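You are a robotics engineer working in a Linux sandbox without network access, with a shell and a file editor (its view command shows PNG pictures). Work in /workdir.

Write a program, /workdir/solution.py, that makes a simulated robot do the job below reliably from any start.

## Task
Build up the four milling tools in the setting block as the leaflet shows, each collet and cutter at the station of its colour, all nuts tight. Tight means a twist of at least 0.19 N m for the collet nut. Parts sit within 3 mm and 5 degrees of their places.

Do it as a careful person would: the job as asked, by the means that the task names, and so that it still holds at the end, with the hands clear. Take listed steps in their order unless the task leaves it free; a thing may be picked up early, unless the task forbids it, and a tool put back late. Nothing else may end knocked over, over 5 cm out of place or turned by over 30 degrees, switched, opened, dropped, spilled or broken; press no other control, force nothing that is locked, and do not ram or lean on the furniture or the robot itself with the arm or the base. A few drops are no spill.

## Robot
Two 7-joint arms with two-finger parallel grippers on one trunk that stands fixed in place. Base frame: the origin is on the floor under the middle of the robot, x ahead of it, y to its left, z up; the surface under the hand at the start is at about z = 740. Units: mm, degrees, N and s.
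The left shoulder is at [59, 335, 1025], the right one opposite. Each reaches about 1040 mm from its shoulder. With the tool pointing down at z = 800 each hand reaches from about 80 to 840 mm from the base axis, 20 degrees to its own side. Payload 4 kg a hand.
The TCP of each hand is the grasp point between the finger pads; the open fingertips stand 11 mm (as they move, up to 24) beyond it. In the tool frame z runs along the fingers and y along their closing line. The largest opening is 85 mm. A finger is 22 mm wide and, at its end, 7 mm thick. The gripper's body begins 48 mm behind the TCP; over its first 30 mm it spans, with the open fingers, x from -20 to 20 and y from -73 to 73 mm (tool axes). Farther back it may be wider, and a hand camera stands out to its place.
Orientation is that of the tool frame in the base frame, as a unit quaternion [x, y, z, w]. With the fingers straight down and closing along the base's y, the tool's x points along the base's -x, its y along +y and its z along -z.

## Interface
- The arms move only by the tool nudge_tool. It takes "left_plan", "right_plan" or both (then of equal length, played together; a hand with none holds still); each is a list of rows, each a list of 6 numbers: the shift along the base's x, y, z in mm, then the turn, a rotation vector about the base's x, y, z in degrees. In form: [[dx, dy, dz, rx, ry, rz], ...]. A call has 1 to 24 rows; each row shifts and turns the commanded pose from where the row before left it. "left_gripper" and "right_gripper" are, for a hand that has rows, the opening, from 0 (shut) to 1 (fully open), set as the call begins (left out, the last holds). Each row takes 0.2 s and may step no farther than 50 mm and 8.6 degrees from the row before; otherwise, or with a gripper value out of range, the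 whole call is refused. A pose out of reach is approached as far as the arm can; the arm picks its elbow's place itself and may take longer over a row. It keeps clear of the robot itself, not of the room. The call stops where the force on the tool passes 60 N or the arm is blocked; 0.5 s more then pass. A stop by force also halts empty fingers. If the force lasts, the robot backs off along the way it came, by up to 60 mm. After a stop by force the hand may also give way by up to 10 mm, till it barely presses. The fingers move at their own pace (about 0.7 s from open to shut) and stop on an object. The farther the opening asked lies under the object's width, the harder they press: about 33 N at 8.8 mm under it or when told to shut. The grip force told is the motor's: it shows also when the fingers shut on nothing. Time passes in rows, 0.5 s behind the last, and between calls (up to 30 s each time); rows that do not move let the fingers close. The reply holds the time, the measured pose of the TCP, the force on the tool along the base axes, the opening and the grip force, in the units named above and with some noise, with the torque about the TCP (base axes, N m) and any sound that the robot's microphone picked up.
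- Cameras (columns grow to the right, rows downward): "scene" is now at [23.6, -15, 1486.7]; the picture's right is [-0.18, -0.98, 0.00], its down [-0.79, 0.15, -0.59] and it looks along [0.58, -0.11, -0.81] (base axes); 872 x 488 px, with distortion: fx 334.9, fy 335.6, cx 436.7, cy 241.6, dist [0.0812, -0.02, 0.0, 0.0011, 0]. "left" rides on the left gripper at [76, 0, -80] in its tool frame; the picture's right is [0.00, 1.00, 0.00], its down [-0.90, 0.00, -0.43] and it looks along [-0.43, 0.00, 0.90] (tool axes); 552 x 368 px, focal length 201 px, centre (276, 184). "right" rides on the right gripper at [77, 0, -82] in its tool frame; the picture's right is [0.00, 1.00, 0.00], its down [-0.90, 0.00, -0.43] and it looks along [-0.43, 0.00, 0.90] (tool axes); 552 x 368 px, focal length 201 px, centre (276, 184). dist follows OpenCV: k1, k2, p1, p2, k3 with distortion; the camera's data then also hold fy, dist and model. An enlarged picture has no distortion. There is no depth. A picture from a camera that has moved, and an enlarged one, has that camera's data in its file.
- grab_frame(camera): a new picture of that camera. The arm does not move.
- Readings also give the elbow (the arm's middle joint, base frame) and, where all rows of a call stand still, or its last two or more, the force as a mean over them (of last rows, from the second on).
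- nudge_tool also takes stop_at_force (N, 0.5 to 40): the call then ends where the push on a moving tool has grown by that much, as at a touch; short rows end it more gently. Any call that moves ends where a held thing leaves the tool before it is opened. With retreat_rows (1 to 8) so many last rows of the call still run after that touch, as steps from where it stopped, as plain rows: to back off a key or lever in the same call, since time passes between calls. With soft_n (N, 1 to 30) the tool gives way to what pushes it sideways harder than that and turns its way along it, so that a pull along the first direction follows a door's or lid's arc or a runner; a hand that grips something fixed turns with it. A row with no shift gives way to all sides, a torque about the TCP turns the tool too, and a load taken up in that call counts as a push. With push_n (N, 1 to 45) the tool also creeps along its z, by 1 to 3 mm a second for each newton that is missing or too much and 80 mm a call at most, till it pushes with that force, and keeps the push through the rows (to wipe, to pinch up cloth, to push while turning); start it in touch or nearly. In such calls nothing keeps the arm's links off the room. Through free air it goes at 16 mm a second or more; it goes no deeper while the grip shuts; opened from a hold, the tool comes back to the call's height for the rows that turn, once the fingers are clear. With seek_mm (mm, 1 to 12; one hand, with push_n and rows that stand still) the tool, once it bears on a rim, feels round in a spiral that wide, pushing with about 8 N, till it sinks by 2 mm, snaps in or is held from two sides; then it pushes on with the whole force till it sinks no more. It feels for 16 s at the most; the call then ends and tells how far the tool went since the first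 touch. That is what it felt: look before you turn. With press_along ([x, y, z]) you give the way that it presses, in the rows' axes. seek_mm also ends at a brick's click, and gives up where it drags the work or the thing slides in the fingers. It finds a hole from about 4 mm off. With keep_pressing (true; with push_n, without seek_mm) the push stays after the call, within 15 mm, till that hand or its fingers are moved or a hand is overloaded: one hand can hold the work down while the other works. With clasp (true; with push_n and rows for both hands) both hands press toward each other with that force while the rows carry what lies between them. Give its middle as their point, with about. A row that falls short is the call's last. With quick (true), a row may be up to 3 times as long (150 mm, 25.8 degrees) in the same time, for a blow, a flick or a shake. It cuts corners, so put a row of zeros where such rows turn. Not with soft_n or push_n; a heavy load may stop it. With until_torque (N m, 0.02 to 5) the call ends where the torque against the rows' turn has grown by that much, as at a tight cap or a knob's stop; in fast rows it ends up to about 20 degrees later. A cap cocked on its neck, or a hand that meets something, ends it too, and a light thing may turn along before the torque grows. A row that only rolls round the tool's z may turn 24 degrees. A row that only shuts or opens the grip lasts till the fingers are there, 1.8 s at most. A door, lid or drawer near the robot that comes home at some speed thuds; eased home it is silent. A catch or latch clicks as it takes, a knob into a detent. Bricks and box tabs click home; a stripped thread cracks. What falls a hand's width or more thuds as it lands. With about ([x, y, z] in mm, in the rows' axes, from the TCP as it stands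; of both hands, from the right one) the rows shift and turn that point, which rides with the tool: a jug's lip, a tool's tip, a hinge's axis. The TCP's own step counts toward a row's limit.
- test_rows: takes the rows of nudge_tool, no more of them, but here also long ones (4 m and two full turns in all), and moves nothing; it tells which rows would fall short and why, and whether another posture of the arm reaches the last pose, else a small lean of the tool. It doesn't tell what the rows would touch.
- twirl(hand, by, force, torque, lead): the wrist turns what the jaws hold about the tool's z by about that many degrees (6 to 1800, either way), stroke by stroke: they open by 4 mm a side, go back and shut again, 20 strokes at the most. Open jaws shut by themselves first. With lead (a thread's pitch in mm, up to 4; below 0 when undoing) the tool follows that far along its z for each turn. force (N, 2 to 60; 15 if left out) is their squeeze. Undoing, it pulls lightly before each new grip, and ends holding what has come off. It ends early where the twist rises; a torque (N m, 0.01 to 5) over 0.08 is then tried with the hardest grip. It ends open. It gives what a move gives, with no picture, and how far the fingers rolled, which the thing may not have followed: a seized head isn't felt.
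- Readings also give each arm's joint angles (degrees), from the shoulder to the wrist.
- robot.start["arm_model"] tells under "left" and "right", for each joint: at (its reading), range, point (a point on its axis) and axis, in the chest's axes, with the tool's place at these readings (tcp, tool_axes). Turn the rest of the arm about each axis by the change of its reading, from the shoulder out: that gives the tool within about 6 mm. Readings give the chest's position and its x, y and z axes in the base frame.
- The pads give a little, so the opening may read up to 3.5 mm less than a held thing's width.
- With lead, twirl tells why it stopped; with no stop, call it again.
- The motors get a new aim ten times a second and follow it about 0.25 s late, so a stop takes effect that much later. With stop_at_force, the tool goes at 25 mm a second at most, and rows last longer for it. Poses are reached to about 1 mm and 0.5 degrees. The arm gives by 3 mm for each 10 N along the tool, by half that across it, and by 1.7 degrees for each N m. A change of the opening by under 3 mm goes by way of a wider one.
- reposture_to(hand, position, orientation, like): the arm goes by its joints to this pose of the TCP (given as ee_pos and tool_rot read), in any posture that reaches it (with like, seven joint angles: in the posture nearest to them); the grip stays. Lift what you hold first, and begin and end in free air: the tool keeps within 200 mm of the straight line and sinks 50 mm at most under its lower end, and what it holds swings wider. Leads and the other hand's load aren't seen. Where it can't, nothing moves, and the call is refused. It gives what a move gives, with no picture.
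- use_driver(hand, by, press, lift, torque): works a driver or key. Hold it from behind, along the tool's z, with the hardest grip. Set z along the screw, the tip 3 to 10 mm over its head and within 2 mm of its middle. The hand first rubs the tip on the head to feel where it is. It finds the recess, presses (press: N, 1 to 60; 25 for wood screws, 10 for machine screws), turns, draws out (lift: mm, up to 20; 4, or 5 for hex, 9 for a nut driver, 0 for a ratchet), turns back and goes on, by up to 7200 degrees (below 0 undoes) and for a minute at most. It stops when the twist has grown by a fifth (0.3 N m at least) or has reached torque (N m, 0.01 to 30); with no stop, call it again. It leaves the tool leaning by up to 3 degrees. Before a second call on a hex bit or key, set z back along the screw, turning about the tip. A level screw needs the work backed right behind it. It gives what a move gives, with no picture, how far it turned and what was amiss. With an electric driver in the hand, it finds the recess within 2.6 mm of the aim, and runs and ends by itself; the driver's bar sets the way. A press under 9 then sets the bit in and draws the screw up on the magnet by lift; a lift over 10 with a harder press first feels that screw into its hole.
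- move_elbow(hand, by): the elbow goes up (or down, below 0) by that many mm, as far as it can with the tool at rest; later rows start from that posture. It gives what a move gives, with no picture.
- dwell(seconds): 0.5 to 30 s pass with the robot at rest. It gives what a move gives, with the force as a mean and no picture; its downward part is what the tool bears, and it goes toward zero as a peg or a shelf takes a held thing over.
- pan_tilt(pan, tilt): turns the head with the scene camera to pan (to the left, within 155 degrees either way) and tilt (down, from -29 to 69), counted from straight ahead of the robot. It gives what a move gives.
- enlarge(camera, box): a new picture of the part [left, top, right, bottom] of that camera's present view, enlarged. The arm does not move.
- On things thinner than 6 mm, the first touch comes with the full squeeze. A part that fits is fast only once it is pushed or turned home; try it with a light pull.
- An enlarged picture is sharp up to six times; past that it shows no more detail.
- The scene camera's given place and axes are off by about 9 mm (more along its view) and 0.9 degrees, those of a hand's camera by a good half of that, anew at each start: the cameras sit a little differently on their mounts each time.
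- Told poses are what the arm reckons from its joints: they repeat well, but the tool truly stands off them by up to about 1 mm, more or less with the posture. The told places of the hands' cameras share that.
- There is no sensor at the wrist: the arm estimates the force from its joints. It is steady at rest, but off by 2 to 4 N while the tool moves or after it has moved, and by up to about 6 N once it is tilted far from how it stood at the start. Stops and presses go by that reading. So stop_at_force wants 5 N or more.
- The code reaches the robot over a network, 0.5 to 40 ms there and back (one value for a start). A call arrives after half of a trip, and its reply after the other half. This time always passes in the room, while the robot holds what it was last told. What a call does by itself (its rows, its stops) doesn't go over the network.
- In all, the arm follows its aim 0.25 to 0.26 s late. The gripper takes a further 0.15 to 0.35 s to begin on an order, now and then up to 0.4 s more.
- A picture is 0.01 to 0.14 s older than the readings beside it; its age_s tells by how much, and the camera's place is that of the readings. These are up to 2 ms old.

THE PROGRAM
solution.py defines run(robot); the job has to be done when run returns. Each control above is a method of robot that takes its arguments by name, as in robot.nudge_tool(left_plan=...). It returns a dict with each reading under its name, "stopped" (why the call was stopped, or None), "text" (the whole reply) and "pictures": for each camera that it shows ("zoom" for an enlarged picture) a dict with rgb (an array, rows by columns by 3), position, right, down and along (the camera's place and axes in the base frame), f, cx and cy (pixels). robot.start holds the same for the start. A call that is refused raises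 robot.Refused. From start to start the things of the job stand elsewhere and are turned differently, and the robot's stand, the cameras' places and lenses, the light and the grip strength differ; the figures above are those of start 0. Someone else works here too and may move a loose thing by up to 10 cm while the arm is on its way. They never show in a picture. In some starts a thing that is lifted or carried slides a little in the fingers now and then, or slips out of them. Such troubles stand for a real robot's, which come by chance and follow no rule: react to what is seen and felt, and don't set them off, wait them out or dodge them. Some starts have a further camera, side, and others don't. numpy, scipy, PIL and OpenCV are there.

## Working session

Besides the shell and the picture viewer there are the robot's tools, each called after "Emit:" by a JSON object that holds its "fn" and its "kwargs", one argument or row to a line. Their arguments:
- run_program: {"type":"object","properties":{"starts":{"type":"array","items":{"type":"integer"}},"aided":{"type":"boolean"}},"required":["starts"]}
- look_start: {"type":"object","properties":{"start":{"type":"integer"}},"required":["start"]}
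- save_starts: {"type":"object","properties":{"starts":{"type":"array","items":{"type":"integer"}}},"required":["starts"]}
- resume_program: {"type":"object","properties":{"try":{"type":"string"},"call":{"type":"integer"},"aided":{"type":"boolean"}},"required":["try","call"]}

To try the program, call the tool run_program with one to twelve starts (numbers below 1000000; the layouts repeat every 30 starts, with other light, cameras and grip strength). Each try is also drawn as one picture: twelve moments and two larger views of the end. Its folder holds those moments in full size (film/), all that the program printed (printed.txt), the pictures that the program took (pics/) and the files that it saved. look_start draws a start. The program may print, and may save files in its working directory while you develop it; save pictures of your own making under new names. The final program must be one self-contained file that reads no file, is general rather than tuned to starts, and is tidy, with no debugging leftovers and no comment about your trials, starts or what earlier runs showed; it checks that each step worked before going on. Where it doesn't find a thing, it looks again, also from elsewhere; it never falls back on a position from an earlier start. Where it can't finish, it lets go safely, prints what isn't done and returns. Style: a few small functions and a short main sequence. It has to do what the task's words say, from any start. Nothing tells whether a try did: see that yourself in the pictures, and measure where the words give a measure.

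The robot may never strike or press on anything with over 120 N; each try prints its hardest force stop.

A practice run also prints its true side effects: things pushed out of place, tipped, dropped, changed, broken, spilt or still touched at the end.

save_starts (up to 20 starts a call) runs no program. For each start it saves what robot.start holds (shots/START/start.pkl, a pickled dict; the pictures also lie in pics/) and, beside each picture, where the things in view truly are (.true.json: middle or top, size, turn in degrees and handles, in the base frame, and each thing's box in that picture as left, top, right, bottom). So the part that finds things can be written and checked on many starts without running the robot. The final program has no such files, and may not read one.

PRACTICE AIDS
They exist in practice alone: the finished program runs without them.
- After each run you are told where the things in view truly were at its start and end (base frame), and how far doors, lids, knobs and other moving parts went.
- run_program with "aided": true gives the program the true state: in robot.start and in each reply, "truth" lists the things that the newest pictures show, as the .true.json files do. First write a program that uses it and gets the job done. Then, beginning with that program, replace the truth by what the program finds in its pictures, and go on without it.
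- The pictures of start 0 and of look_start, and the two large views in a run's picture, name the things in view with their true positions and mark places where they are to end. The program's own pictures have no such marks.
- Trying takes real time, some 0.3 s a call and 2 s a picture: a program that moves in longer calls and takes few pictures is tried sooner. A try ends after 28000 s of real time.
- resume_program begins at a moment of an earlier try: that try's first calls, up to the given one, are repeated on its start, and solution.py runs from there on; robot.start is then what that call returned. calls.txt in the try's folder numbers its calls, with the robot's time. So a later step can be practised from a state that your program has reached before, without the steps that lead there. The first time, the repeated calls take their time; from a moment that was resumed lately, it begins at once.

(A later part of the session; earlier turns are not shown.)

View /workdir/v/rv.png

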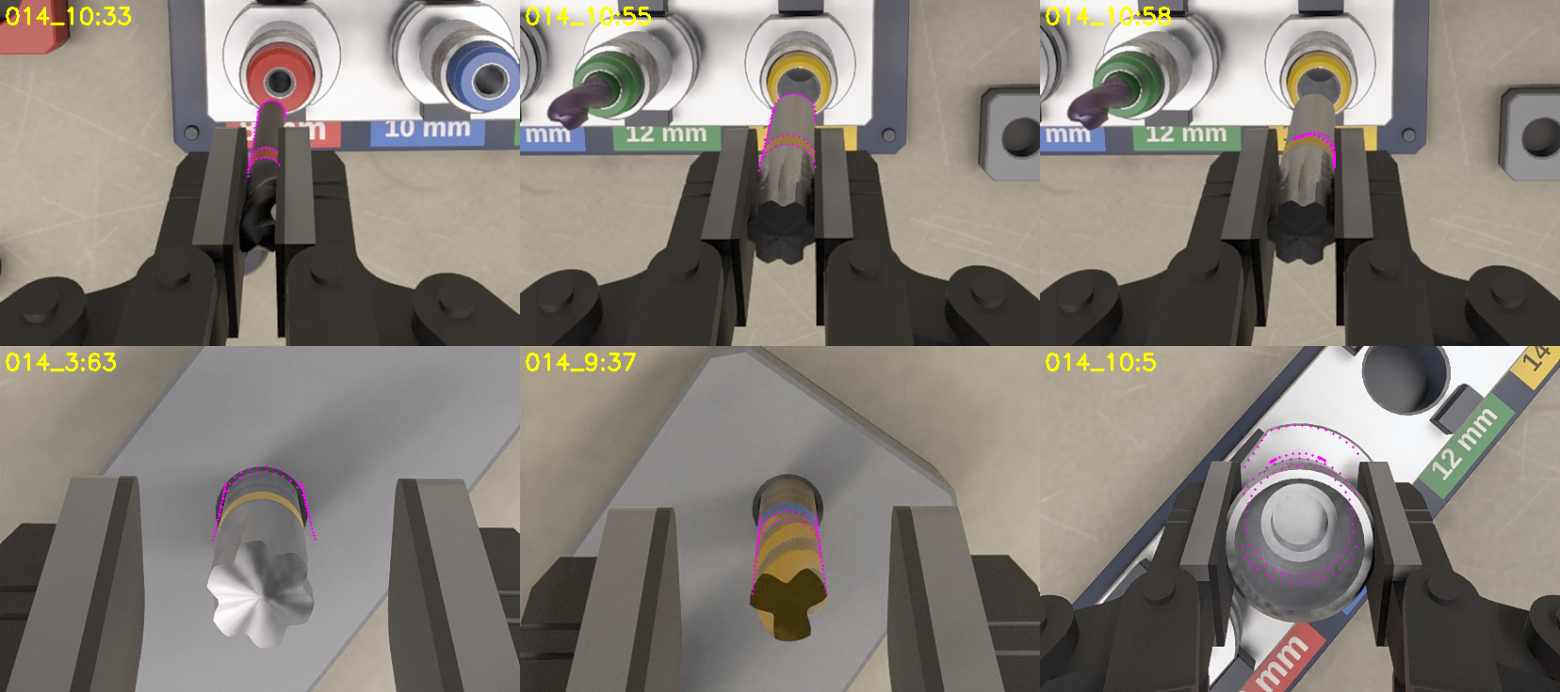

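```bash
cd /workdir && cat > raw.sh <<'EOF'
# raw.sh START from to -> raw calls
D=$(ls -d runs/*_start$1 | tail -1); awk -v a=$2 -v b=$3 '{n=substr($1,2)+0} n>=a&&n<=b' $D/log.txt | sed "s/  */ /g; s/the commanded pose is now the measured one//; s/_gripper//; s/stop_at_force/sf/" | cut -c1-${4:-190}
EOF
bash raw.sh 8 512 517; bash raw.sh 8 531 538;  bash raw.sh 8 555 572; bash raw.sh 8 410 413; bash raw.sh 7 103 105; bash raw.sh 9 97 99
```

```text
[512 555] M 50 sight nut q 0.81 p 1.00 moved [-0. -3.3 0.9] at [327.3 134.1 740. ] err [-0.7 0.1 -0. ] tilt 0.0/0
[513 556] . nudge r 2 [ 0. -3.2 1.1] -> [327.1 134.5 806.2] F [ 2.3 1.2 -0.3] w 54.0 J [ 48 47 -21 85 20 50 14] 
[514 559] . nudge r 11 [ 0. 0. -40.2] {'sf': 9} -> [326.7 134.4 765.1] F [ 0.5 -1.3 2.8] w 54.0 J [ 48 51 -19 86 21 46 13] 
[515 561] . nudge r 1 [0. 0. 0.] {'right': 0.0} -> [326.8 134.4 765.3] F [ 0.3 -2.5 1.7] w 40.0 J [ 48 51 -19 86 21 46 13] 
[516 563] . nudge r 17 [ 253.4 -219.1 157. ] -> [330.9 131.5 943.4] F [ 3.4 -2.1 2. ] w 0.0 J [ 46 37 -24 75 15 69 18] STOP ['stopped in row 8 (right hand): the held thing left the tool; ']
[516 563] X transfer the nut slipped out of the fingers
[517 567] . nudge r 19 [ 119.1 -731.5 56.6] -> [ 445.7 -598.3 998. ] F [0.2 0.6 2.3] w 0.0 J [-31 16 13 98 -17 55 52] 
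[531 587] PLAN nut black right [389.4 130.6 764.2 70. 56. ] [ 498. -448. 776.2 0. -34. ] STAGE
[532 594] . nudge r 21 [ -56.3 728.9 -184.8] {'right': 0.63} -> [390.3 131.5 812.9] F [-1. 0.1 0.8] w 53.7 J [ -1 84 -72 127 -23 -52 93] 
[533 594] M 51 sight nut q 0.82 p 1.00 moved [-0.6 1.4 -0.5] at [394.3 147.3 766.8] err [0.3 0.3 0.8] tilt 180.0/180
[534 596] . nudge r 2 [-1.5 0.5 -0.2] -> [388.6 132.2 813.1] F [ 0.8 -2.5 0.4] w 53.7 J [ -2 84 -72 127 -23 -51 93] 
[535 599] . nudge r 13 [ 0. 0. -49.4] {'sf': 9} -> [389.1 132.5 763.4] F [ 0.2 -1. 0.8] w 53.7 J [ -2 91 -68 125 -15 -52 94] 
[536 600] . nudge r 1 [0. 0. 0.] {'right': 0.0} -> [388.9 132.5 763.4] F [0.3 0. 1.4] w 39.7 J [ -2 91 -68 125 -15 -52 94] 
[537 603] . nudge r 24 [ 108.7 -580.5 99.2] -> [402.6 61.8 892. ] F [-0.1 -1. 1.9] w 0.0 J [ -8 59 -79 129 -56 -45 95] STOP ['stopped in row 9 (right hand): the held thing left the tool; ']
[537 603] X transfer the nut slipped out of the fingers
[538 607] . nudge r 18 [ 47.4 -661.8 108. ] -> [ 449.4 -598.9 1000.5] F [-0.7 -0.8 1.3] w 0.0 J [ -87 54 -98 95 -123 -79 167] 
[555 635] PLAN nut black left [329.5 102. 764.2 80. -56. ] [ 434.7 -108. 777.3 -180. 34. ] STAGE
[556 641] . nudge l 24 [-120.3 -498.3 -151.3] {'left': 0.63} -> [329.8 102.5 848.3] F [0.5 1.5 1. ] w 54.3 J [ -6 42 -1 131 -71 56 -6] 
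[557 642] . nudge l 2 [ 0. 0. -35.8] {'left': 0.63} -> [330. 103. 812.6] F [ 3.5 -0.3 0.5] w 54.3 J [ -6 49 -2 131 -75 54 0] 
[558 642] M 52 sight nut q 0.61 p 0.96 moved [ 0.2 4.8 -0.6] at [326.7 89.7 765.9] err [ 0.7 3.7 -0.1] tilt 180.0/180
[559 643] . nudge l 2 [-0.2 3.8 -0. ] -> [330.1 106.4 813. ] F [ 2.1 -0.8 0.8] w 54.3 J [ -6 49 -1 131 -74 54 0] 
[560 646] . nudge l 13 [ 0. 0. -49.4] {'sf': 9} -> [329.6 106.5 763.9] F [1.8 0.7 4.9] w 54.3 J [ -7 57 -2 129 -79 51 8] 
[561 648] . nudge l 1 [0. 0. 0.] {'left': 0.0} -> [329.7 106.5 763.7] F [1.3 0.5 1.9] w 39.7 J [ -7 57 -2 129 -79 51 8] 
[562 653] . nudge l 24 [ 55.2 -112.6 72.5] -> [383.8 -6.9 836. ] F [ 0. -0.3 -2. ] w 39.2 J [41 40 -8 89 8 58 3] 
[563 658] . nudge l 22 [ 49.9 -101.9 -29.2] -> [ 433.8 -109. 806.2] F [ 1.3 -2.9 -4.6] w 39.2 J [ 28 78 -48 33 21 100 127] 
[564 658] M 53 check_load nut q 0.47 p 0.92 moved [ 0.1 0.2 -8. ] at [ 436.2 -108.8 781.1] err [ 0.2 -0.7 -3.9] tilt 90.1/90
[565 659] . nudge l 2 [0.8 0.8 0. ] -> [ 435. -108.6 806.1] F [ 1.8 -3.7 -3.8] w 39.2 J [ 28 78 -48 32 21 100 127] 
[566 662] . nudge l 11 [ 0. 0. -31.1] {'sf': 9} -> [ 435.5 -108.4 780.8] F [ 0. -0.1 6.2] w 39.2 J [ 28 80 -47 32 21 98 128] 
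[567 664] . nudge l 1 [0. 0. 0.] {'left': 0.6} -> [ 435.5 -108.4 780.8] F [ 0.9 -2.4 -1.8] w 51.6 J [ 28 80 -47 33 21 98 128] 
[568 665] . nudge l 3 [ 0. 0. 52.2] -> [ 435.1 -108.2 828.3] F [ 0.9 -3.3 -2.8] w 51.6 J [ 28 76 -48 32 20 102 126] 
[568 665] notyet nut red
[569 665] . test l hort: row 9, 10, 11 (row 9: joint 7 at its end (1 is at the shoulder); short by 3.0 mm and 27.0 de
[570 665] PLAN nut black left [ 410.7 -108.2 771.7 -180. -48. ] [421.9 -96.4 767.1 -80. 42. ] STAGE
[571 668] . nudge l 13 [-24.4 -0. -2.7] {'left': 0.63} -> [ 410.4 -108.7 825.5] F [-2.6 1.5 3.1] w 53.7 J [ 71 47 -4 104 81 49 37] 
[572 668] M 54 sight nut q 0.08 p 0.32 moved [5.7 9.4 0.6] at [443.6 -98.8 760.5] err [ 5.6 36.1 0.4] tilt 90.7/90
[572 668] X transfer the nut is not where it was
[410 468] . nudge r 6 [-1. 0.3 0.4] -> [ 666.3 -503.4 865.5] F [ 0.9 -0.5 0.8] w 28.4 J [-16 52 0 56 0 70 26] 
[411 470] . nudge r 11 [ 0. 0. -42.] {'sf': 9} -> [ 666.3 -503.7 823.4] F [ 1.9 -0.3 0.5] w 28.4 J [-16 55 0 59 0 65 26] 
[412 472] . nudge r 1 [0. 0. 0.] {'right': 0.0} -> [ 666.3 -503.8 823.3] F [1.4 0.1 1.1] w 14.0 J [-16 55 0 59 0 65 26] 
[413 474] . nudge r 14 [-85.5 191.2 134.9] -> [ 661.6 -505.2 956.6] F [ 0.2 -2.3 0.9] w 0.0 J [-16 48 0 48 0 82 26] STOP ['stopped in row 7 (right hand): the held thing left the tool; ']
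[413 474] X transfer the cutter slipped out of the fingers
[103 124] . nudge r 12 [ 0. 0. -45.1] {'sf': 9} -> [749.3 -91.8 814.2] F [ 0.2 -1.5 0.9] w 46.3 J [ 7 61 -26 56 25 51 -1] 
[104 125] . nudge r 1 [0. 0. 0.] {'right': 0.0} -> [749.2 -91.6 814.2] F [ 0.7 -0.6 1.2] w 31.7 J [ 7 61 -26 56 25 51 -1] 
[105 128] . nudge r 16 [-121.6 -122.4 70.8] -> [666.1 -91.4 939. ] F [ 0.6 -0.9 0. ] w 0.0 J [ 5 43 -30 70 23 54 -6] STOP ['stopped in row 9 (right hand): the held thing left the tool; ']
[105 128] X transfer the holder slipped out of the fingers
[97 107] . nudge l 12 [ 0. 0. -46.] {'sf': 9} -> [680.6 290.6 814.1] F [ 0.3 -0.5 0.5] w 46.0 J [-15 59 -18 61 -9 64 100] 
[98 109] . nudge l 1 [0. 0. 0.] {'left': 0.0} -> [680.3 290.6 814.9] F [-0.3 -0.5 -0.3] w 32.0 J [-15 59 -18 61 -9 64 100] 
[99 111] . nudge l 20 [ -2.2 -450.2 71.3] -> [680.6 275.2 950.3] F [ 0.8 -2.2 1.5] w 0.0 J [-14 50 -19 53 -9 78 93] STOP ['stopped in row 7 (left hand): the held thing left the tool; ']
[99 111] X transfer the holder slipped out of the fingers
```

```bash
cd /workdir && ls && wc -l p*.py && cat p1_vision.py
```

```text
a.txt
a2.txt
a3.txt
b.txt
base.py
build.sh
cal003.npy
dbg.py
dev.py
e1.py
ed.py
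ev.sh
exp.py
exp_j.py
fingcal.npy
last.sh
lg.sh
mock.py
mont.py
mounts.pkl
notight.py
p1_vision.py
p2_find.py
p3_arm.py
p4_job.py
pics
raw.sh
runs
rv.py
rv2.py
s003.pkl
s004.pkl
shapefit.py
shots
solution.py
start0
surveyonly.py
sv.py
t.py
t1.py
t2.py
t3.py
t4.py
t5.py
t6.py
t7.py
t8.py
t9.py
v
vt.py
  439 p1_vision.py
  110 p2_find.py
  209 p3_arm.py
  451 p4_job.py
 1209 total
"""Builds up four milling tools in the setting block: holders, collets, cutters, then nuts.

Each hand camera is calibrated on its own finger pads. Parts are found, and measured on the bench,
in the fingers and in the block, by fitting their edges to the pictures. Units: mm, degrees, N.
"""
from dataclasses import dataclass, field, replace
from functools import lru_cache

import cv2
import numpy as np
from scipy import ndimage
from scipy.spatial.transform import Rotation

BENCH = 740.0
AREA, CELL = np.array([[180, 1060], [-920, 680]]), 4           # the part of the bench that is mapped, and its cells
SIZES = {"red": 8, "blue": 10, "green": 12, "yellow": 14}      # the stations, from left to right
HUES = {"red": 0, "yellow": 50, "green": 135, "blue": 222}
UP = np.array([0.0, 0.0, 1.0])


class Trouble(Exception):
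    """A step did not work out."""


class Lost(Trouble):
    """A part is not where it was thought to be."""


# ---------------------------------------------------------------- geometry

def turn(vector):
    return Rotation.from_rotvec(vector, degrees=True).as_matrix()


def turn_z(angle):
    return turn([0, 0, angle])


def rotvec(axes):
    return Rotation.from_matrix(axes).as_rotvec(degrees=True)


def wrap(angle, period=360):
    return (angle + period / 2) % period - period / 2


def upright(axes):
    return turn_z(heading(axes[:, 0]))


def heading(vector):
    return np.degrees(np.arctan2(vector[..., 1], vector[..., 0]))


def apart(a, b):
    return np.linalg.norm(a[..., :2] - b[..., :2], axis=-1)


def span(half, step):
    return np.arange(-int(half / step), int(half / step) + 1) * step


def grid(*axes):
    return np.stack(np.meshgrid(*axes, indexing="ij"), -1).reshape(-1, len(axes)).astype(float)


def line(a, b, count):
    """Edge samples, one to a row: a point and the edge's direction there."""
    a, b = np.array(a, float), np.array(b, float)
    points = a + (np.arange(count)[:, None] + 0.5) / count * (b - a)
    return np.c_[points, np.tile((b - a) / np.linalg.norm(b - a), (count, 1))]


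def ring(radius, z, flat=np.inf):
    a = np.linspace(0, 2 * np.pi, int(20 + 1.6 * radius), endpoint=False)
    x, y = radius * np.cos(a), radius * np.sin(a)
    edge = np.c_[x, np.clip(y, -flat, flat), z + 0 * a, -np.sin(a), np.cos(a), 0 * a]
    edge[abs(y) > flat, 3:] = [1, 0, 0]
    return edge


def rectangle(x0, x1, half, z):
    corners = [x0, -half, z], [x1, -half, z], [x1, half, z], [x0, half, z]
    return np.vstack([line(corners[i - 1], corners[i], 7) for i in range(4)])


def moved(edge, place, axes=np.eye(3)):
    return np.c_[edge[:, :3] @ axes.T + place, edge[:, 3:] @ axes.T]


# ---------------------------------------------------------------- the things of the job

@dataclass
class Shape:
    """A turned part, with z running from its foot along its axis."""
    profile: list           # (radius, z) of the outside, from foot to top
    rings: list             # (radius, z) of the circular edges; then the distance of their flats, if they have any
    paint: list             # (radius, z) of circles that have the part's colour
    hold: float             # z at which the fingers take it
    floor: float            # lowest z that the fingertips may come to
    bore: float = 0.0
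    flat: float = np.inf

    @property
    def height(self):
        return self.profile[-1][1]

    @property
    def width(self):
        return 2 * self.radius(self.hold)

    def radius(self, z):
        r, at = np.array(self.profile).T
        return np.interp(z, at, r, left=-1, right=-1)

    def inside(self, q):
        rho = np.hypot(q[..., 0], q[..., 1])
        return (rho < self.radius(q[..., 2]) - 0.2) & (rho > self.bore + 0.2) & (abs(q[..., 1]) < self.flat - 0.2)

    def outline(self, eye):
        """The circles, and the flanks as seen from the eye."""
        edges = [ring(*circle) for circle in self.rings]
        for (r0, z0), (r1, z1) in zip(self.profile, self.profile[1:]):
            cosine = (r0 + (eye[2] - z0) * (r1 - r0) / (z1 - z0)) / np.hypot(*eye[:2])
            if z1 - z0 > 5 and abs(cosine) < 0.9 and r0 < self.flat:
                for a in np.arctan2(eye[1], eye[0]) + np.arccos(cosine) * np.array([-1, 1]):
                    c, s = np.cos(a), np.sin(a)
                    edges.append(line([r0 * c, r0 * s, z0], [r1 * c, r1 * s, z1], int((z1 - z0) / 2.5)))
        return np.vstack(edges)


class BlockShape:
    """The setting block, from the middle of its top; the labels lie toward -x."""
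    stations = {colour: np.array([0, 114.0 - 76 * i, 0]) for i, colour in enumerate(SIZES)}
    label = np.array([-48.5, 0, -29.75])
    height, hold, paint = 39.0, 0.0, [(23, 0)]

    def inside(self, q):
        return (abs(q[..., 0]) < 34) & (abs(q[..., 1]) < 150) & (q[..., 2] < -3)

    def outline(self, eye):
        station = np.vstack([ring(20.7, 0), ring(19.2, -1.8), rectangle(-59.15, -37.85, 30.15, self.label[2]),
                             line([-35.1, 15, 0], [-35.1, 61, 0], 8), line([35.1, 15, 0], [35.1, 61, 0], 8)])
        return np.vstack([moved(station, place) for place in self.stations.values()])


BLOCK = BlockShape()
HOLDER = Shape([(17.9, 0), (19.1, 25.4), (26, 25.5), (26, 43.2), (25.3, 44.1), (16, 44.2), (16, 80), (15.2, 81)],
               [(26, 25.5, 22), (26.1, 31.3, 22.1), (26, 37, 22), (25.3, 44.2, 21.3), (16, 44.4), (15.2, 80.8), (13.3, 80.8)],
               paint=[(14.3, 81), (20, 44.3)], hold=66, floor=47, bore=13.3, flat=22)
NUT = Shape([(19.9, 0), (19.9, 20), (16.1, 26)], [(19.9, 0), (16.1, 26), (9, 26)],
            paint=[(19.9, 14), (18.5, 22.3)], hold=14, floor=3, bore=9)


def collet(size):
    return Shape([(9.6, 0), (12.4, 24.3), (12.4, 33.3), (10.7, 37)],
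                 [(9.6, 0), (12.4, 24.3), (12.4, 33.3), (10.7, 37), (size / 2 + 1.75, 37), (size / 2 + 0.2, 35.6)],
                 paint=[(12.4, 29), (9.8, 37)], hold=29, floor=21, bore=size / 2 + 1)


def cutter(size):
    r = size / 2
    return Shape([(r, 0), (r, 79), (r - 2, 84)], [(r, 0), (r, 43.5), (r, 50.5)],
                 paint=[(r, 47), (r, 45), (r, 49)], hold=70, floor=50)


@dataclass(eq=False)
class Thing:
    kind: str
    colour: str
    shape: Shape
    place: np.ndarray = None
    axes: np.ndarray = field(default_factory=lambda: np.eye(3))
    sunk: float = -np.inf    # so much of its foot stands hidden in a rack
    keyed: bool = False     # as a goal: its turn about its axis matters

    @property
    def middle(self):
        return self.point(self.shape.height / 2)

    @property
    def held_spot(self):
        return self.point(self.shape.hold)

    @property
    def lies(self):
        return abs(self.axes[2, 2]) < 0.7

    def like(self, other):
        return (self.kind, self.colour) == (other.kind, other.colour)

    def rests_like(self, other):
        return np.linalg.norm(self.middle - other.middle) < 8 and self.axes[:, 2] @ other.axes[:, 2] > 0.8

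    def point(self, z):
        return self.place + z * self.axes[:, 2]

    def local(self, points):
        return (points - self.place) @ self.axes

    def carried(self, shift, rotation, centre):
        return replace(self, place=centre + shift + rotation @ (self.place - centre), axes=rotation @ self.axes)

    def hides(self, points, eye):
        way = (eye - points) / np.linalg.norm(eye - points, axis=1, keepdims=True)
        path = self.local(points)[:, None] + np.r_[0.6:6:0.9, 7:130:3][:, None] * (way @ self.axes)[:, None]
        return self.shape.inside(path).any(1)

    def in_sight(self, edge, view, others):
        edge = moved(edge[edge[:, 2] > self.sunk], self.place, self.axes)
        edge = edge[view.shows(edge[:, :3])]
        for thing in {self, *others}:
            edge = edge[~thing.hides(edge[:, :3], view.eye)]
        return edge

    def edges(self, view, others=()):
        return self.in_sight(self.shape.outline(self.local(view.eye)), view, others)

    def painted(self, view, others=(), shifts=np.zeros(3)):
        """The share of its coloured surface that has that colour in the view, were it shifted so."""
        spots = self.in_sight(np.vstack([ring(*circle) for circle in self.shape.paint]), view, others)
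        return view.sample(view.masks()[self.colour], spots[:, :3] + shifts[..., None, :]).sum(-1) / max(len(spots), 1)


# ---------------------------------------------------------------- pictures

class View:
    """A picture with its camera's pose, corrected by the mount's error (shift and turn)."""

    def __init__(self, picture, mount, bench_colour, fingers=()):
        self.rgb, self.f = picture["rgb"], picture["f"]
        self.centre = np.array([picture["cx"], picture["cy"]]) - 0.5
        axes = Rotation.from_matrix(np.array([picture[k] for k in ("right", "down", "along")]).T).as_matrix()
        self.eye = np.array(picture["position"]) + axes @ mount[:3]
        self.axes = axes @ turn(mount[3:])
        self.bench_colour = np.float32(bench_colour)
        self.clear = np.pad(np.ones(np.subtract(self.rgb.shape[:2], 6), np.uint8), 3)
        for corners in fingers:
            cv2.fillConvexPoly(self.clear, cv2.convexHull(np.int32(self.pixel(corners))), 0)

    def pixel(self, points):
        q = (points - self.eye) @ self.axes
        return self.centre + self.f * q[..., :2] / np.maximum(q[..., 2:], 1)

    def on_level(self, pixels, z):
        """Where these pixels lie at this height, if that is over the mapped part of the bench."""
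        rays = np.c_[(pixels - self.centre) / self.f, np.ones(len(pixels))] @ self.axes.T
        points = self.eye + rays * (z - self.eye[2]) / np.minimum(rays[:, 2:], -0.01)
        return points[((points[:, :2] > AREA[:, 0]) & (points[:, :2] < AREA[:, 1])).all(1)]

    def scale(self, points):
        """Pixels per mm at the middle of these points."""
        return self.f / max((np.atleast_2d(points)[:, :3].mean(0) - self.eye) @ self.axes[:, 2], 30)

    def shows(self, points):
        return self.sample(self.clear, points) > 0

    def sample(self, image, points):
        """The image's values at these points' pixels; zero outside the picture."""
        at = np.rint(self.pixel(points)).astype(int)
        inside = ((at >= 0) & (at < image.shape[1::-1])).all(-1)
        at[~inside] = 0
        values = image[at[..., 1], at[..., 0]]
        values[~inside] = 0
        return values

    @lru_cache(8)
    def masks(self):
        """The pixels of each colour, judged against the bench's."""
        balanced = cv2.GaussianBlur(np.float32(self.rgb), (0, 0), 0.7) / self.bench_colour
        hue, saturation, value = cv2.split(cv2.cvtColor(balanced, cv2.COLOR_RGB2HSV))
        bench = ndimage.binary_opening((saturation < 0.08) & (value > 0.55) & (value < 1.3), np.ones((4, 4)))
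        masks = {"bench": bench, "steel": ~bench & (saturation < 0.35) & (value > 0.6), "black": value < 0.65}
        for name, middle in HUES.items():
            masks[name] = (abs(wrap(hue - middle)) < 25) & (saturation > 0.33) & (value > 0.3)
        return {name: mask & (self.clear > 0) for name, mask in masks.items()}

    @lru_cache(8)
    def smoothed(self, blur):
        return cv2.GaussianBlur(16 * np.sqrt(np.float32(self.rgb)), (0, 0), blur)

    @lru_cache(12)
    def directions(self, blur):
        """Edge normals as complex numbers of twice their angle; near length 1 where the edge is clear."""
        x, y = (cv2.Sobel(self.smoothed(blur), -1, *order) * (blur / 8) for order in ((1, 0), (0, 1)))
        xx, yy, xy = (np.einsum("ijk,ijk->ij", a, b) for a, b in ((x, x), (y, y), (x, y)))
        return (xx - yy + 2j * xy) / (xx + yy + 12)

    def normals(self, edge):
        along = self.pixel(edge[:, :3] + 0.05 * edge[:, 3:]) - self.pixel(edge[:, :3])
        return along[:, ::-1] * [1, -1] / (np.linalg.norm(along, axis=1, keepdims=True) + 1e-9)

    def agreement(self, edge, shifts, blur):
        """For each shift and sample, how well one of the picture's edges runs along it: 1 at best."""
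        if not len(edge):
            return np.zeros((len(shifts), 0))
        image = self.directions(round(max(1.0, blur * self.scale(edge)) * 2) / 2)
        normal = np.complex64(self.normals(edge) @ [1, -1j])
        return np.vstack([(self.sample(image, edge[:, :3] + some[:, None]) * normal ** 2).real
                          for some in np.array_split(shifts, len(shifts) // 1000 + 1)])

    def nearest_edges(self, edge, reach):
        """Across each sample, the picture's edge within reach (mm): its pixel, normal and whether it is there."""
        reach = max(2, round(reach * self.scale(edge)))
        steps = span(reach + 1, 0.5)
        start, normal = self.pixel(edge[:, :3]), self.normals(edge)
        path = (start[:, None] + steps[:, None] * normal[:, None]).astype(np.float32)
        strip = cv2.remap(self.smoothed(0.9), path[..., 0], path[..., 1], cv2.INTER_CUBIC, borderMode=cv2.BORDER_REPLICATE)
        slope = np.linalg.norm(strip[:, 2:] - strip[:, :-2], axis=2)
        before, here, after = slope[:, :-2], slope[:, 1:-1], slope[:, 2:]
        peaks = np.sqrt(here) * (here >= before) * (here >= after) * np.exp(-(steps[2:-2] / reach) ** 2)
        best = np.arange(len(edge)), peaks.argmax(1)
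        bend = np.minimum(before - 2 * here + after, -1e-6)[best]
        offset = steps[2:-2][best[1]] + np.clip((before - after)[best] / bend / 4, -0.5, 0.5)
        there = (peaks[best] > 0) & (here[best] > 3.5) & self.shows(edge[:, :3])
        return start + offset[:, None] * normal, normal, there


def best_shifts(sights, reach, step, frame, bonus=lambda shifts: 0):
    """The shifts along the frame's axes at which the edges lie best, the best first. sights pairs views with edges."""
    spans = [span(half, step) for half in reach]
    shifts = grid(*spans) @ frame.T
    each = np.hstack([view.agreement(edge, shifts, step / 2) for view, edge in sights])
    scores = each.sum(1) / (each.shape[1] + 1) + bonus(shifts)
    peaks = scores == ndimage.maximum_filter(scores.reshape([len(steps) for steps in spans]), 3).ravel()
    return list(shifts[peaks][np.argsort(-scores[peaks])])


def match(sights, blur=0.3):
    """How well the pictures bear out these edges, the worst stretches counting most: 1 at best."""
    each = np.concatenate([view.agreement(edge, np.zeros((1, 3)), blur)[0] for view, edge in sights])
    pieces = np.sort([piece.sum() / (len(piece) + 1) for piece in np.array_split(each, 12)])
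    return np.average(pieces, weights=np.linspace(1, 0.1, 12))


def fit(sights, centre, errors, reaches, frame=np.eye(3)):
    """The shift, and the turn about the centre, that lay the edges on their pictures.

    errors holds the likely size of the shift along the frame's x, y, z and of the turn about them.
    """
    sights = [(view, edge) for view, edge in sights if len(edge)]
    x, unit = np.zeros(6), np.eye(6)

    def motion(x):
        return frame @ (x * errors)[:3], turn(frame @ (x * errors)[3:])

    def shifted(edge, x):
        shift, rotation = motion(x)
        return moved(moved(edge, -centre), centre + shift, rotation)

    def misses(x):
        return np.concatenate([((view.pixel(shifted(edge, x)[:, :3]) - at) * normal).sum(1)[there] / view.scale(edge)
                               for (view, edge), (at, normal, there) in zip(sights, found)])

    for reach in reaches if sights else ():
        found = [view.nearest_edges(shifted(edge, x), reach) for view, edge in sights]
        slopes = (np.array([misses(x + 0.01 * step) for step in unit]) - misses(x)).T / 0.01
        for _ in range(3):
            miss = misses(x)
            weight = 1 / (miss ** 2 + (reach / 3) ** 2) / 3
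            x = x - np.linalg.solve(slopes.T * weight @ slopes + unit, slopes.T * weight @ miss + x)
    return motion(x)


def fingertip(width):
    """How far the fingertips stand beyond the TCP at this opening."""
    return np.interp(width, [30, 45, 60, 72, 85], [23.4, 22.1, 19.2, 15.7, 10.57])


def finger_boxes(width):
    """The corners of boxes round each finger's pad, back and links, in the tool frame."""
    tip, y = fingertip(width), width / 2
    boxes = [(11, y, y + 7, tip - 38, tip), (9, y + 5, y + 14, tip - 45, tip - 11), (15, y + 6, min(73, y + 48), -60, tip - 42)]
    return [grid((-x, x), (side * y0, side * y1), (z0, z1)) for x, y0, y1, z0, z1 in boxes for side in (1, -1)]


def pad_edges():
    """Edges of the two pads of the wide open fingers, in the tool frame."""
    tip, edges = fingertip(85), []
    for side in (1, -1):
        face, inner, outer = side * 42.8, side * 44.37, side * 49.43
        edges += [line([11, y, tip - 4], [11, y, tip - 36], 14) for y in (inner, outer)]
        edges += [line([-11, face, tip - 5], [-11, face, tip - 25], 10),
                  line([11, inner, tip - 37.6], [11, outer, tip - 37.6], 6),
                  line([8.65, inner, tip], [8.65, outer - side, tip], 6),
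                  line([7, face, tip], [-7, face, tip], 8)]
    return np.vstack(edges)


def mount_error(views, place, axes):
    """The camera's error on its mount, from an uncorrected view of each wide open finger; and the fit's quality."""
    pads = moved(pad_edges(), place, axes)
    eye, camera, shift = views[0].eye, views[0].axes, np.zeros(3)

    def sights(edge):
        return list(zip(views, np.split(edge, 2)))

    for reach, step in (((16, 16, 28), 1.2), ((1.6, 1.6, 2.8), 0.35)):
        shift = shift + best_shifts(sights(moved(pads, shift)), reach, step, camera)[0]
    pads = moved(pads, shift)
    more, rotation = fit(sights(pads), eye, [3, 3, 3, 0.4, 0.4, 0.4], (0.6, 0.4, 0.3, 0.2, 0.2))
    quality = match(sights(moved(moved(pads, -eye), eye + more, rotation)), 0.1)
    return np.r_[-(shift + rotation.T @ more) @ camera, rotvec(rotation.T) @ camera], quality


def measure(things, views, reach, errors, others=(), twist=0, frame=np.eye(3)):
    """The things as fitted to the views, moved as one, and the fit's quality.

    They are sought within reach along the frame's axes, and turned by up to twist about the first one's axis.
    Where the views leave it open, they stay near where they were thought to be.
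    """
    def sights(group):
        return [(view, np.vstack([thing.edges(view, [*others, *group]) for thing in group])) for view in views]

    def carried(group, shift, rotation=np.eye(3)):
        return [thing.carried(shift, rotation, group[0].held_spot) for thing in group]

    def paint(group, shifts=np.zeros(3)):
        return group[0].painted(views[0], [*others, *group], shifts) / 4

    def likely(group, reach, step):
        return best_shifts(sights(group), reach, step, frame, lambda shifts: paint(group, shifts))

    def fitted(group):
        group = carried(group, likely(group, np.minimum(reach, 1), 0.5)[0])
        if twist:
            turns = {angle: carried(group, 0, turn(angle * group[0].axes[:, 2])) for angle in span(twist, max(twist / 12, 2))}
            group = turns[max(turns, key=lambda angle: match(sights(turns[angle]), 0.6) - abs(angle) / twist / 30)]
        for reaches in ((1.2, 0.8), (0.6, 0.5, 0.4)):
            group = carried(group, *fit(sights(group), group[0].held_spot, errors, reaches, frame))
        return group, match(sights(group), 0.5)

    def merit(result):
        group, quality = result
        away = np.linalg.norm(group[0].held_spot - things[0].held_spot)
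        return quality + paint(group) - min(away, 4) / 60

    shifts = likely(things, reach, 1.5)[:4]
    return max((fitted(carried(things, shift)) for shift in ([0] + shifts if max(reach) > 3 else shifts[:1])), key=merit)
```

```bash
cd /workdir && cat p2_find.py
```

```text
# ---------------------------------------------------------------- finding things

def bench_spots(step, z):
    return grid(np.arange(*AREA[0], step), np.arange(*AREA[1], step), [z])


def as_map(values, step=CELL):
    return values.reshape(len(np.arange(*AREA[0], step)), -1)


def find_block(views):
    """The block, found by its row of four coloured labels; or None."""
    spots = bench_spots(CELL, BENCH + BLOCK.height + BLOCK.label[2])
    coloured = np.any([view.sample(np.dstack([view.masks()[colour] for colour in SIZES]), spots) for view in views], 0)
    shares = [ndimage.uniform_filter(as_map(1.0 * seen), (20 // CELL, 60 // CELL)) for seen in coloured.T]
    best, block = 2.0, None
    for yaw in span(45, 1.5):
        score = sum(ndimage.shift(share, -(turn_z(yaw) @ station)[:2] / CELL, order=1)
                    for share, station in zip(shares, BLOCK.stations.values()))
        if score.max() > best:
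            best = score.max()
            block = Thing("block", "steel", BLOCK, spots[score.argmax()] - turn_z(yaw) @ BLOCK.label, turn_z(yaw))
    if block:
        views = sorted(views, key=lambda view: -len(block.edges(view)) * view.scale(block.place))[:4]
        for reach in (9, 3):
            [block], quality = measure([block], views, (reach, reach, 0), [3, 3, 0, 0, 0, 1], twist=reach / 2)
        return block if quality > 0.15 else None


def patches(view, part):
    """The pixels at and around patches of the part's colour that are not too large for it."""
    mask = view.masks()[part.colour].astype(np.uint8)
    if part.colour in HUES:
        _, labels, sizes, _ = cv2.connectedComponentsWithStats(mask)
        limit = (1.5 * part.shape.width + 15) * view.f / (view.eye[2] - BENCH - 40)
        mask = mask * (sizes[:, 2:4].max(1) < limit)[labels]
    return 2 * np.argwhere(cv2.dilate(mask, np.ones((13, 13)))[::2, ::2])[:, ::-1]


def evidence(view, part, others, blur):
    return match([(view, part.edges(view, others))], blur) * np.sqrt(part.painted(view, others))


def guesses(view, part, pixels, block):
    """Scored guesses at where the view shows the part at these pixels, turned as it is and at its height."""
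    mark = part.shape.paint[0][1] * part.axes[:, 2]
    spots = view.on_level(pixels, part.place[2] + mark[2])
    spots = spots[np.unique(spots // 2 @ [1000, 1, 0], return_index=True)[1]]
    cells = spots // 40 @ [1000, 1, 0]
    for cell in np.unique(cells):
        feet = spots[cells == cell] - mark
        edge = replace(part, place=feet.mean(0)).edges(view)
        scores = view.agreement(edge, feet - feet.mean(0), 1.2).sum(1) / (20 + len(edge))
        guess = replace(part, place=feet[scores.argmax()])
        if scores.max() > 0.1 and (abs(block.local(guess.middle)[:2]) > (62, 165)).any():
            yield evidence(view, guess, [block], 1.2), guess


def sightings(view, rests, block):
    """The best guesses in the view, each fitted and scored. rests holds the part in each way that it may be resting."""
    tried, pixels = [], patches(view, rests[0])
    for score, guess in sorted((hit for rest in rests for hit in guesses(view, rest, pixels, block)), key=lambda hit: -hit[0]):
        if score > 0.06 and len(tried) < 5 + len(rests) // 8 and not any(guess.rests_like(other) for other in tried):
            tried.append(guess)
            swing = 6 * guess.lies
            [guess], _ = measure([guess], [view], (2, 2, 0), [2, 2, 0.5, swing / 2, swing / 2, 3 + swing], [block],
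                                 twist=90 * (guess.kind == "holder"))
            yield evidence(view, guess, [block], 0.6), guess, view.eye


def search(views, wanted, block):
    """Where the views show the wanted parts, the surest first. A second viewpoint that agrees makes a find surer."""
    hits = sorted((hit for view in views for rests in wanted for hit in sightings(view, rests, block)), key=lambda hit: -hit[0])
    found = []
    for score, part, eye in hits:
        if all(apart(part.middle, other.middle) > 20 for _, other in found if other.like(part)):
            second = [more for more, other, elsewhere in hits
                      if other.like(part) and other.rests_like(part) and apart(eye, elsewhere) > 50]
            found.append((score + max(second, default=0) / 2, part))
    return sorted(found, key=lambda hit: -hit[0])


def standing(part):
    """The part at the height at which it would stand: a cutter in its rack."""
    racked = part.kind == "cutter"
    return replace(part, place=(BENCH + 4 * racked) * UP, axes=np.eye(3), sunk=25 if racked else -np.inf)


def lying(part):
    """The part in each way that it may lie on the bench."""
    shape = part.shape
    slope, height = (6.5, 9.6) if part.kind == "collet" else (0, min(shape.flat + 2, max(shape.profile)[0]))
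    rests = [replace(part, place=(BENCH + height) * UP, axes=turn_z(yaw) @ turn([0, 90 - slope, 0]), sunk=-np.inf)
             for yaw in range(0, 360, 15)]
    if part.kind == "nut":
        rests.append(replace(part, place=(BENCH + shape.height) * UP, axes=turn([180, 0, 0])))
    return rests


def clutter_map(views):
    """For each cell of the bench, how high something may stand on it: no view shows bare bench through it."""
    hidden, heights, bare = True, 0.0, [view.masks()["bench"] for view in views]
    for z in range(0, 260, 10):
        spots = bench_spots(CELL, BENCH + z)
        hidden &= ~np.any([view.sample(mask, spots) for view, mask in zip(views, bare)], 0)
        heights = heights + 10 * as_map(hidden)
    taken = ndimage.binary_opening(heights > 0, np.ones((3, 3)))
    return BENCH + taken * np.clip(heights, 25, 25 + 2.5 * CELL * np.maximum(ndimage.distance_transform_edt(taken) - 2, 0))
```

```bash
cd /workdir && cat p3_arm.py
```

```text
# ---------------------------------------------------------------- the arms
# A pose is [x, y, z, yaw, tilt]. The closing line stays level; the fingers point down, swung by tilt
# toward the heading yaw, which is also the camera's side.

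STILL = [[0.0] * 6]
THREAD, TIGHT = 1.5, 0.35       # the nuts' pitch, and the twist (N m) that they are given
HOME_JOINTS = [-20, 25, 0, 90, 0, 55, 20]


def tool_axes(yaw, tilt):
    angles = np.stack([yaw, np.negative(tilt)], -1)
    return Rotation.from_euler("ZY", angles, degrees=True).as_matrix() * [1, -1, -1]


def raised(pose, by):
    return pose + [0, 0, by, 0, 0]


def lean(axis, yaw):
    """The tilt at which a hand with this yaw would point straight down the axis."""
    yaw = np.radians(yaw)
    return np.degrees(np.arctan2(-axis[0] * np.cos(yaw) - axis[1] * np.sin(yaw), axis[2]))


class Arm:
    def __init__(self, robot, name):
        self.robot, self.name, self.side = robot, name, 1 if name == "left" else -1
        self.shoulder = np.array([59.0, 335 * self.side, 1025])
        self.home = np.array([450.0, 600 * self.side, 1000, 0, 15])
        self.reading = robot.start
        self.mount, self.bench_colour = np.zeros(6), np.ones(3)
        self.load = None        # the part in the fingers, in the tool frame
        self.lens = View(robot.start["pictures"][name], self.mount, self.bench_colour)
        self.lens.eye, self.lens.axes = (self.lens.eye - self.place) @ self.axes, self.axes.T @ self.lens.axes

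    def read(self, what):
        return np.array(self.reading[f"{self.name}_{what}"], float)

    @property
    def place(self):
        return self.read("ee_pos")

    @property
    def axes(self):
        return Rotation.from_quat(self.read("tool_rot")).as_matrix()

    @property
    def width(self):
        return float(self.read("grip_width"))

    @property
    def pose(self):
        roughly = heading(self.place - self.shoulder) - self.side * (self.read("joint angles")[6] + 20)
        yaw = roughly + wrap(heading(self.axes[:, 1]) + 90 - roughly)
        return np.r_[self.place, yaw, lean(-self.axes[:, 2], yaw)]

    @property
    def wound_up(self):
        """Whether the arm has drifted into a posture that leaves its joints little room."""
        joints = self.read("joint angles")
        return joints[1] < 0 or abs(joints[[0, 2, 4]]).max() > 90

    def strain(self, poses):
        """How awkward these poses are for the arm; about 10 at its limits."""
        way = tool_axes(poses[:, 3], poses[:, 4])[:, :, 2]
        wrist = poses[:, :3] - 310 * way - self.shoulder
        reach = np.linalg.norm(wrist, axis=1)
        inward = -(way * wrist)[:, :2].sum(1) / np.hypot(*wrist[:, :2].T)
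        roll = poses[:, 3] - heading(wrist) + 20 * self.side
        return ((np.maximum(reach - 660, 0) / 30) ** 3 + (np.maximum(330 - reach, 0) / 30) ** 3
                + (np.maximum(inward, 0) / 0.2) ** 3 + (roll / 200) ** 2 + (roll / 125) ** 8)

    # -- moving

    def nudge(self, rows, opening=None, **options):
        if opening is not None:
            options[self.name + "_gripper"] = float(np.clip(opening / 85, 0, 1))
        for first in range(0, len(rows), 24):
            options[self.name + "_plan"] = np.array(rows[first:first + 24], float).tolist()
            self.reading = self.robot.nudge_tool(**options)
            if self.reading["stopped"]:
                break
        if self.load and self.width < self.load.shape.width - 4:
            lost, self.load = self.load, None
            raise Trouble(f"the {lost.kind} slipped out of the fingers")
        return self.reading["stopped"]

    def rows_to(self, poses, step=42.0, swing=7.0):
        rows, place, axes, start = [], self.place, self.axes, self.pose
        for end in poses:
            count = int(max(np.linalg.norm((end - start)[:3]) / step, np.linalg.norm((end - start)[3:]) / swing)) + 1
            for pose in np.linspace(start, end, count + 1)[1:]:
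                rows.append(np.r_[pose[:3] - place, rotvec(tool_axes(*pose[3:]) @ axes.T)])
                place, axes = pose[:3], tool_axes(*pose[3:])
            rows, start = rows + STILL, end
        return rows

    def reaches(self, poses):
        rows = np.array(self.rows_to(poses, 400, 60))
        verdict = self.robot.test_rows(**{self.name + "_plan": rows[rows.any(1)].tolist()})
        return f"{self.name} hand would fall short" not in verdict

    def move(self, *poses, opening=None):
        stopped = self.nudge(self.rows_to(poses), opening)
        if stopped or np.linalg.norm(self.place - poses[-1][:3]) > 12:
            raise Trouble(f"the {self.name} arm did not get to its place ({stopped})")

    def settle(self, target, within, point=np.zeros(3)):
        """Corrects the small misses of the arm, until this point of the tool frame is over the target."""
        for _ in range(4):
            miss = target - self.place - self.axes @ point
            if np.hypot(*miss[:2]) < within and abs(miss[2]) < 1.5:
                break
            self.nudge([np.r_[0.7 * miss, 0, 0, 0]])

    def lower(self, by, step=4.0, force=9):
        """Goes down gently; tells whether something was touched on the way."""
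        count = int(max(by, 0) / step) + 1
        return bool(self.nudge([[0, 0, -by / count, 0, 0, 0]] * count, stop_at_force=force))

    def grip(self, opening):
        self.nudge(STILL, opening)

    def let_go(self):
        self.load = None
        self.grip(self.width + 12)

    def screw(self):
        """Turns what is between the fingers clockwise until it is tight. Tells why it stopped."""
        for _ in range(4):
            self.reading = self.robot.twirl(hand=self.name, by=1800, lead=THREAD, torque=TIGHT)
            if self.reading["stopped"]:
                break
        return self.reading["stopped"] or ""

    def unwind(self, pose):
        """Goes to the pose by the joints, in the arm's usual posture."""
        orientation = Rotation.from_matrix(tool_axes(*pose[3:])).as_quat().tolist()
        self.reading = self.robot.reposture_to(hand=self.name, position=pose[:3].tolist(), orientation=orientation,
                                               like=HOME_JOINTS)

    # -- the part in the fingers

    def take_on(self, part, centred=False):
        self.load = replace(part, place=(part.place - self.place) @ self.axes, axes=self.axes.T @ part.axes, sunk=-np.inf)
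        if centred:
            self.load.place[1] -= self.load.held_spot[1]

    @property
    def held(self):
        return replace(self.load, place=self.place + self.axes @ self.load.place, axes=self.axes @ self.load.axes)

    def pose_for(self, goal, yaw):
        """The pose, near this yaw, that brings the held part to the goal."""
        axis = self.load.axes[:, 2]
        tilt = wrap(np.degrees(np.arctan2(axis[0], -axis[2])) + lean(goal.axes[:, 2], yaw))
        if goal.keyed:
            yaw += wrap(heading(goal.axes[:, 0]) - heading(tool_axes(yaw, tilt) @ self.load.axes[:, 0]), 180)
        return np.r_[goal.place - tool_axes(yaw, tilt) @ self.load.place, yaw, tilt]

    # -- looking

    def picture(self, box, masked=True):
        picture = self.robot.enlarge(camera=self.name, box=[int(side) for side in box])["pictures"]["zoom"]
        fingers = [corners @ self.axes.T + self.place for corners in finger_boxes(self.width)]
        return View(picture, self.mount, self.bench_colour, fingers if masked else ())

    def close_up(self, points, margin, masked=True):
        """An enlarged view of these points and so many mm around them."""
        local = (points - self.place) @ self.axes
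        at, size = self.lens.pixel(local), np.array(self.lens.rgb.shape[1::-1])
        zoom = ((np.ptp(at, axis=0) + 2 * margin * self.lens.scale(local)) / size).max()
        half = size * np.clip(zoom, 1 / 6, 1) / 2
        middle = np.clip((at.min(0) + at.max(0)) / 2, half, size - half)
        return self.picture([*(middle - half), *(middle + half)], masked)

    def look_at(self, things, margin=10):
        edge = np.vstack([moved(ring(r, z), thing.place, thing.axes) for thing in things for r, z in thing.shape.profile])
        return self.close_up(edge[:, :3], margin)

    def viewpoints(self, place):
        """Two poses from which the camera sees the bench around this place."""
        distance, way = apart(place, self.shoulder) - 80, heading(place - self.shoulder)
        out = np.clip(distance, 400, 660)
        tilt = np.clip(15 + (distance - out) / 8, 0, 40)
        return [np.r_[self.shoulder + turn_z(way + aside) @ [out, 0, -45], way, tilt] for aside in (-7, 7)]

    def scan(self):
        """A wide view, and enlarged views of its part that the fingers leave free."""
        size = np.tile(self.lens.rgb.shape[1::-1], 2)
        wide = self.picture(size * [0, 0, 1, 1])
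        spots = grid(span(220, 8) + 540, span(500, 8) - 130, [BENCH])
        wide.bench_colour = self.bench_colour = np.float32(np.median(wide.sample(wide.rgb, spots[wide.shows(spots)]), axis=0))
        return wide, [self.picture(size * [u, v, u + 0.42, v + 0.42]) for u in (0.12, 0.46) for v in (0.02, 0.24)]

    def calibrate(self):
        """Finds how the camera sits on its mount, from the pads of the open fingers."""
        for x in (550, 620, 480):
            self.move(np.array([x, 300 * self.side, 1000, 0, 25]), opening=85)
            pads = moved(pad_edges(), self.place, self.axes)[:, :3]
            views = [self.close_up(pad, 9, masked=False) for pad in np.split(pads, 2)]
            mount, quality = mount_error(views, self.place, self.axes)
            if quality > 0.15:
                self.mount = mount
                self.lens.eye, self.lens.axes = self.lens.eye + self.lens.axes @ mount[:3], self.lens.axes @ turn(mount[3:])
                return
        raise Trouble(f"the {self.name} camera does not show its fingers")
```

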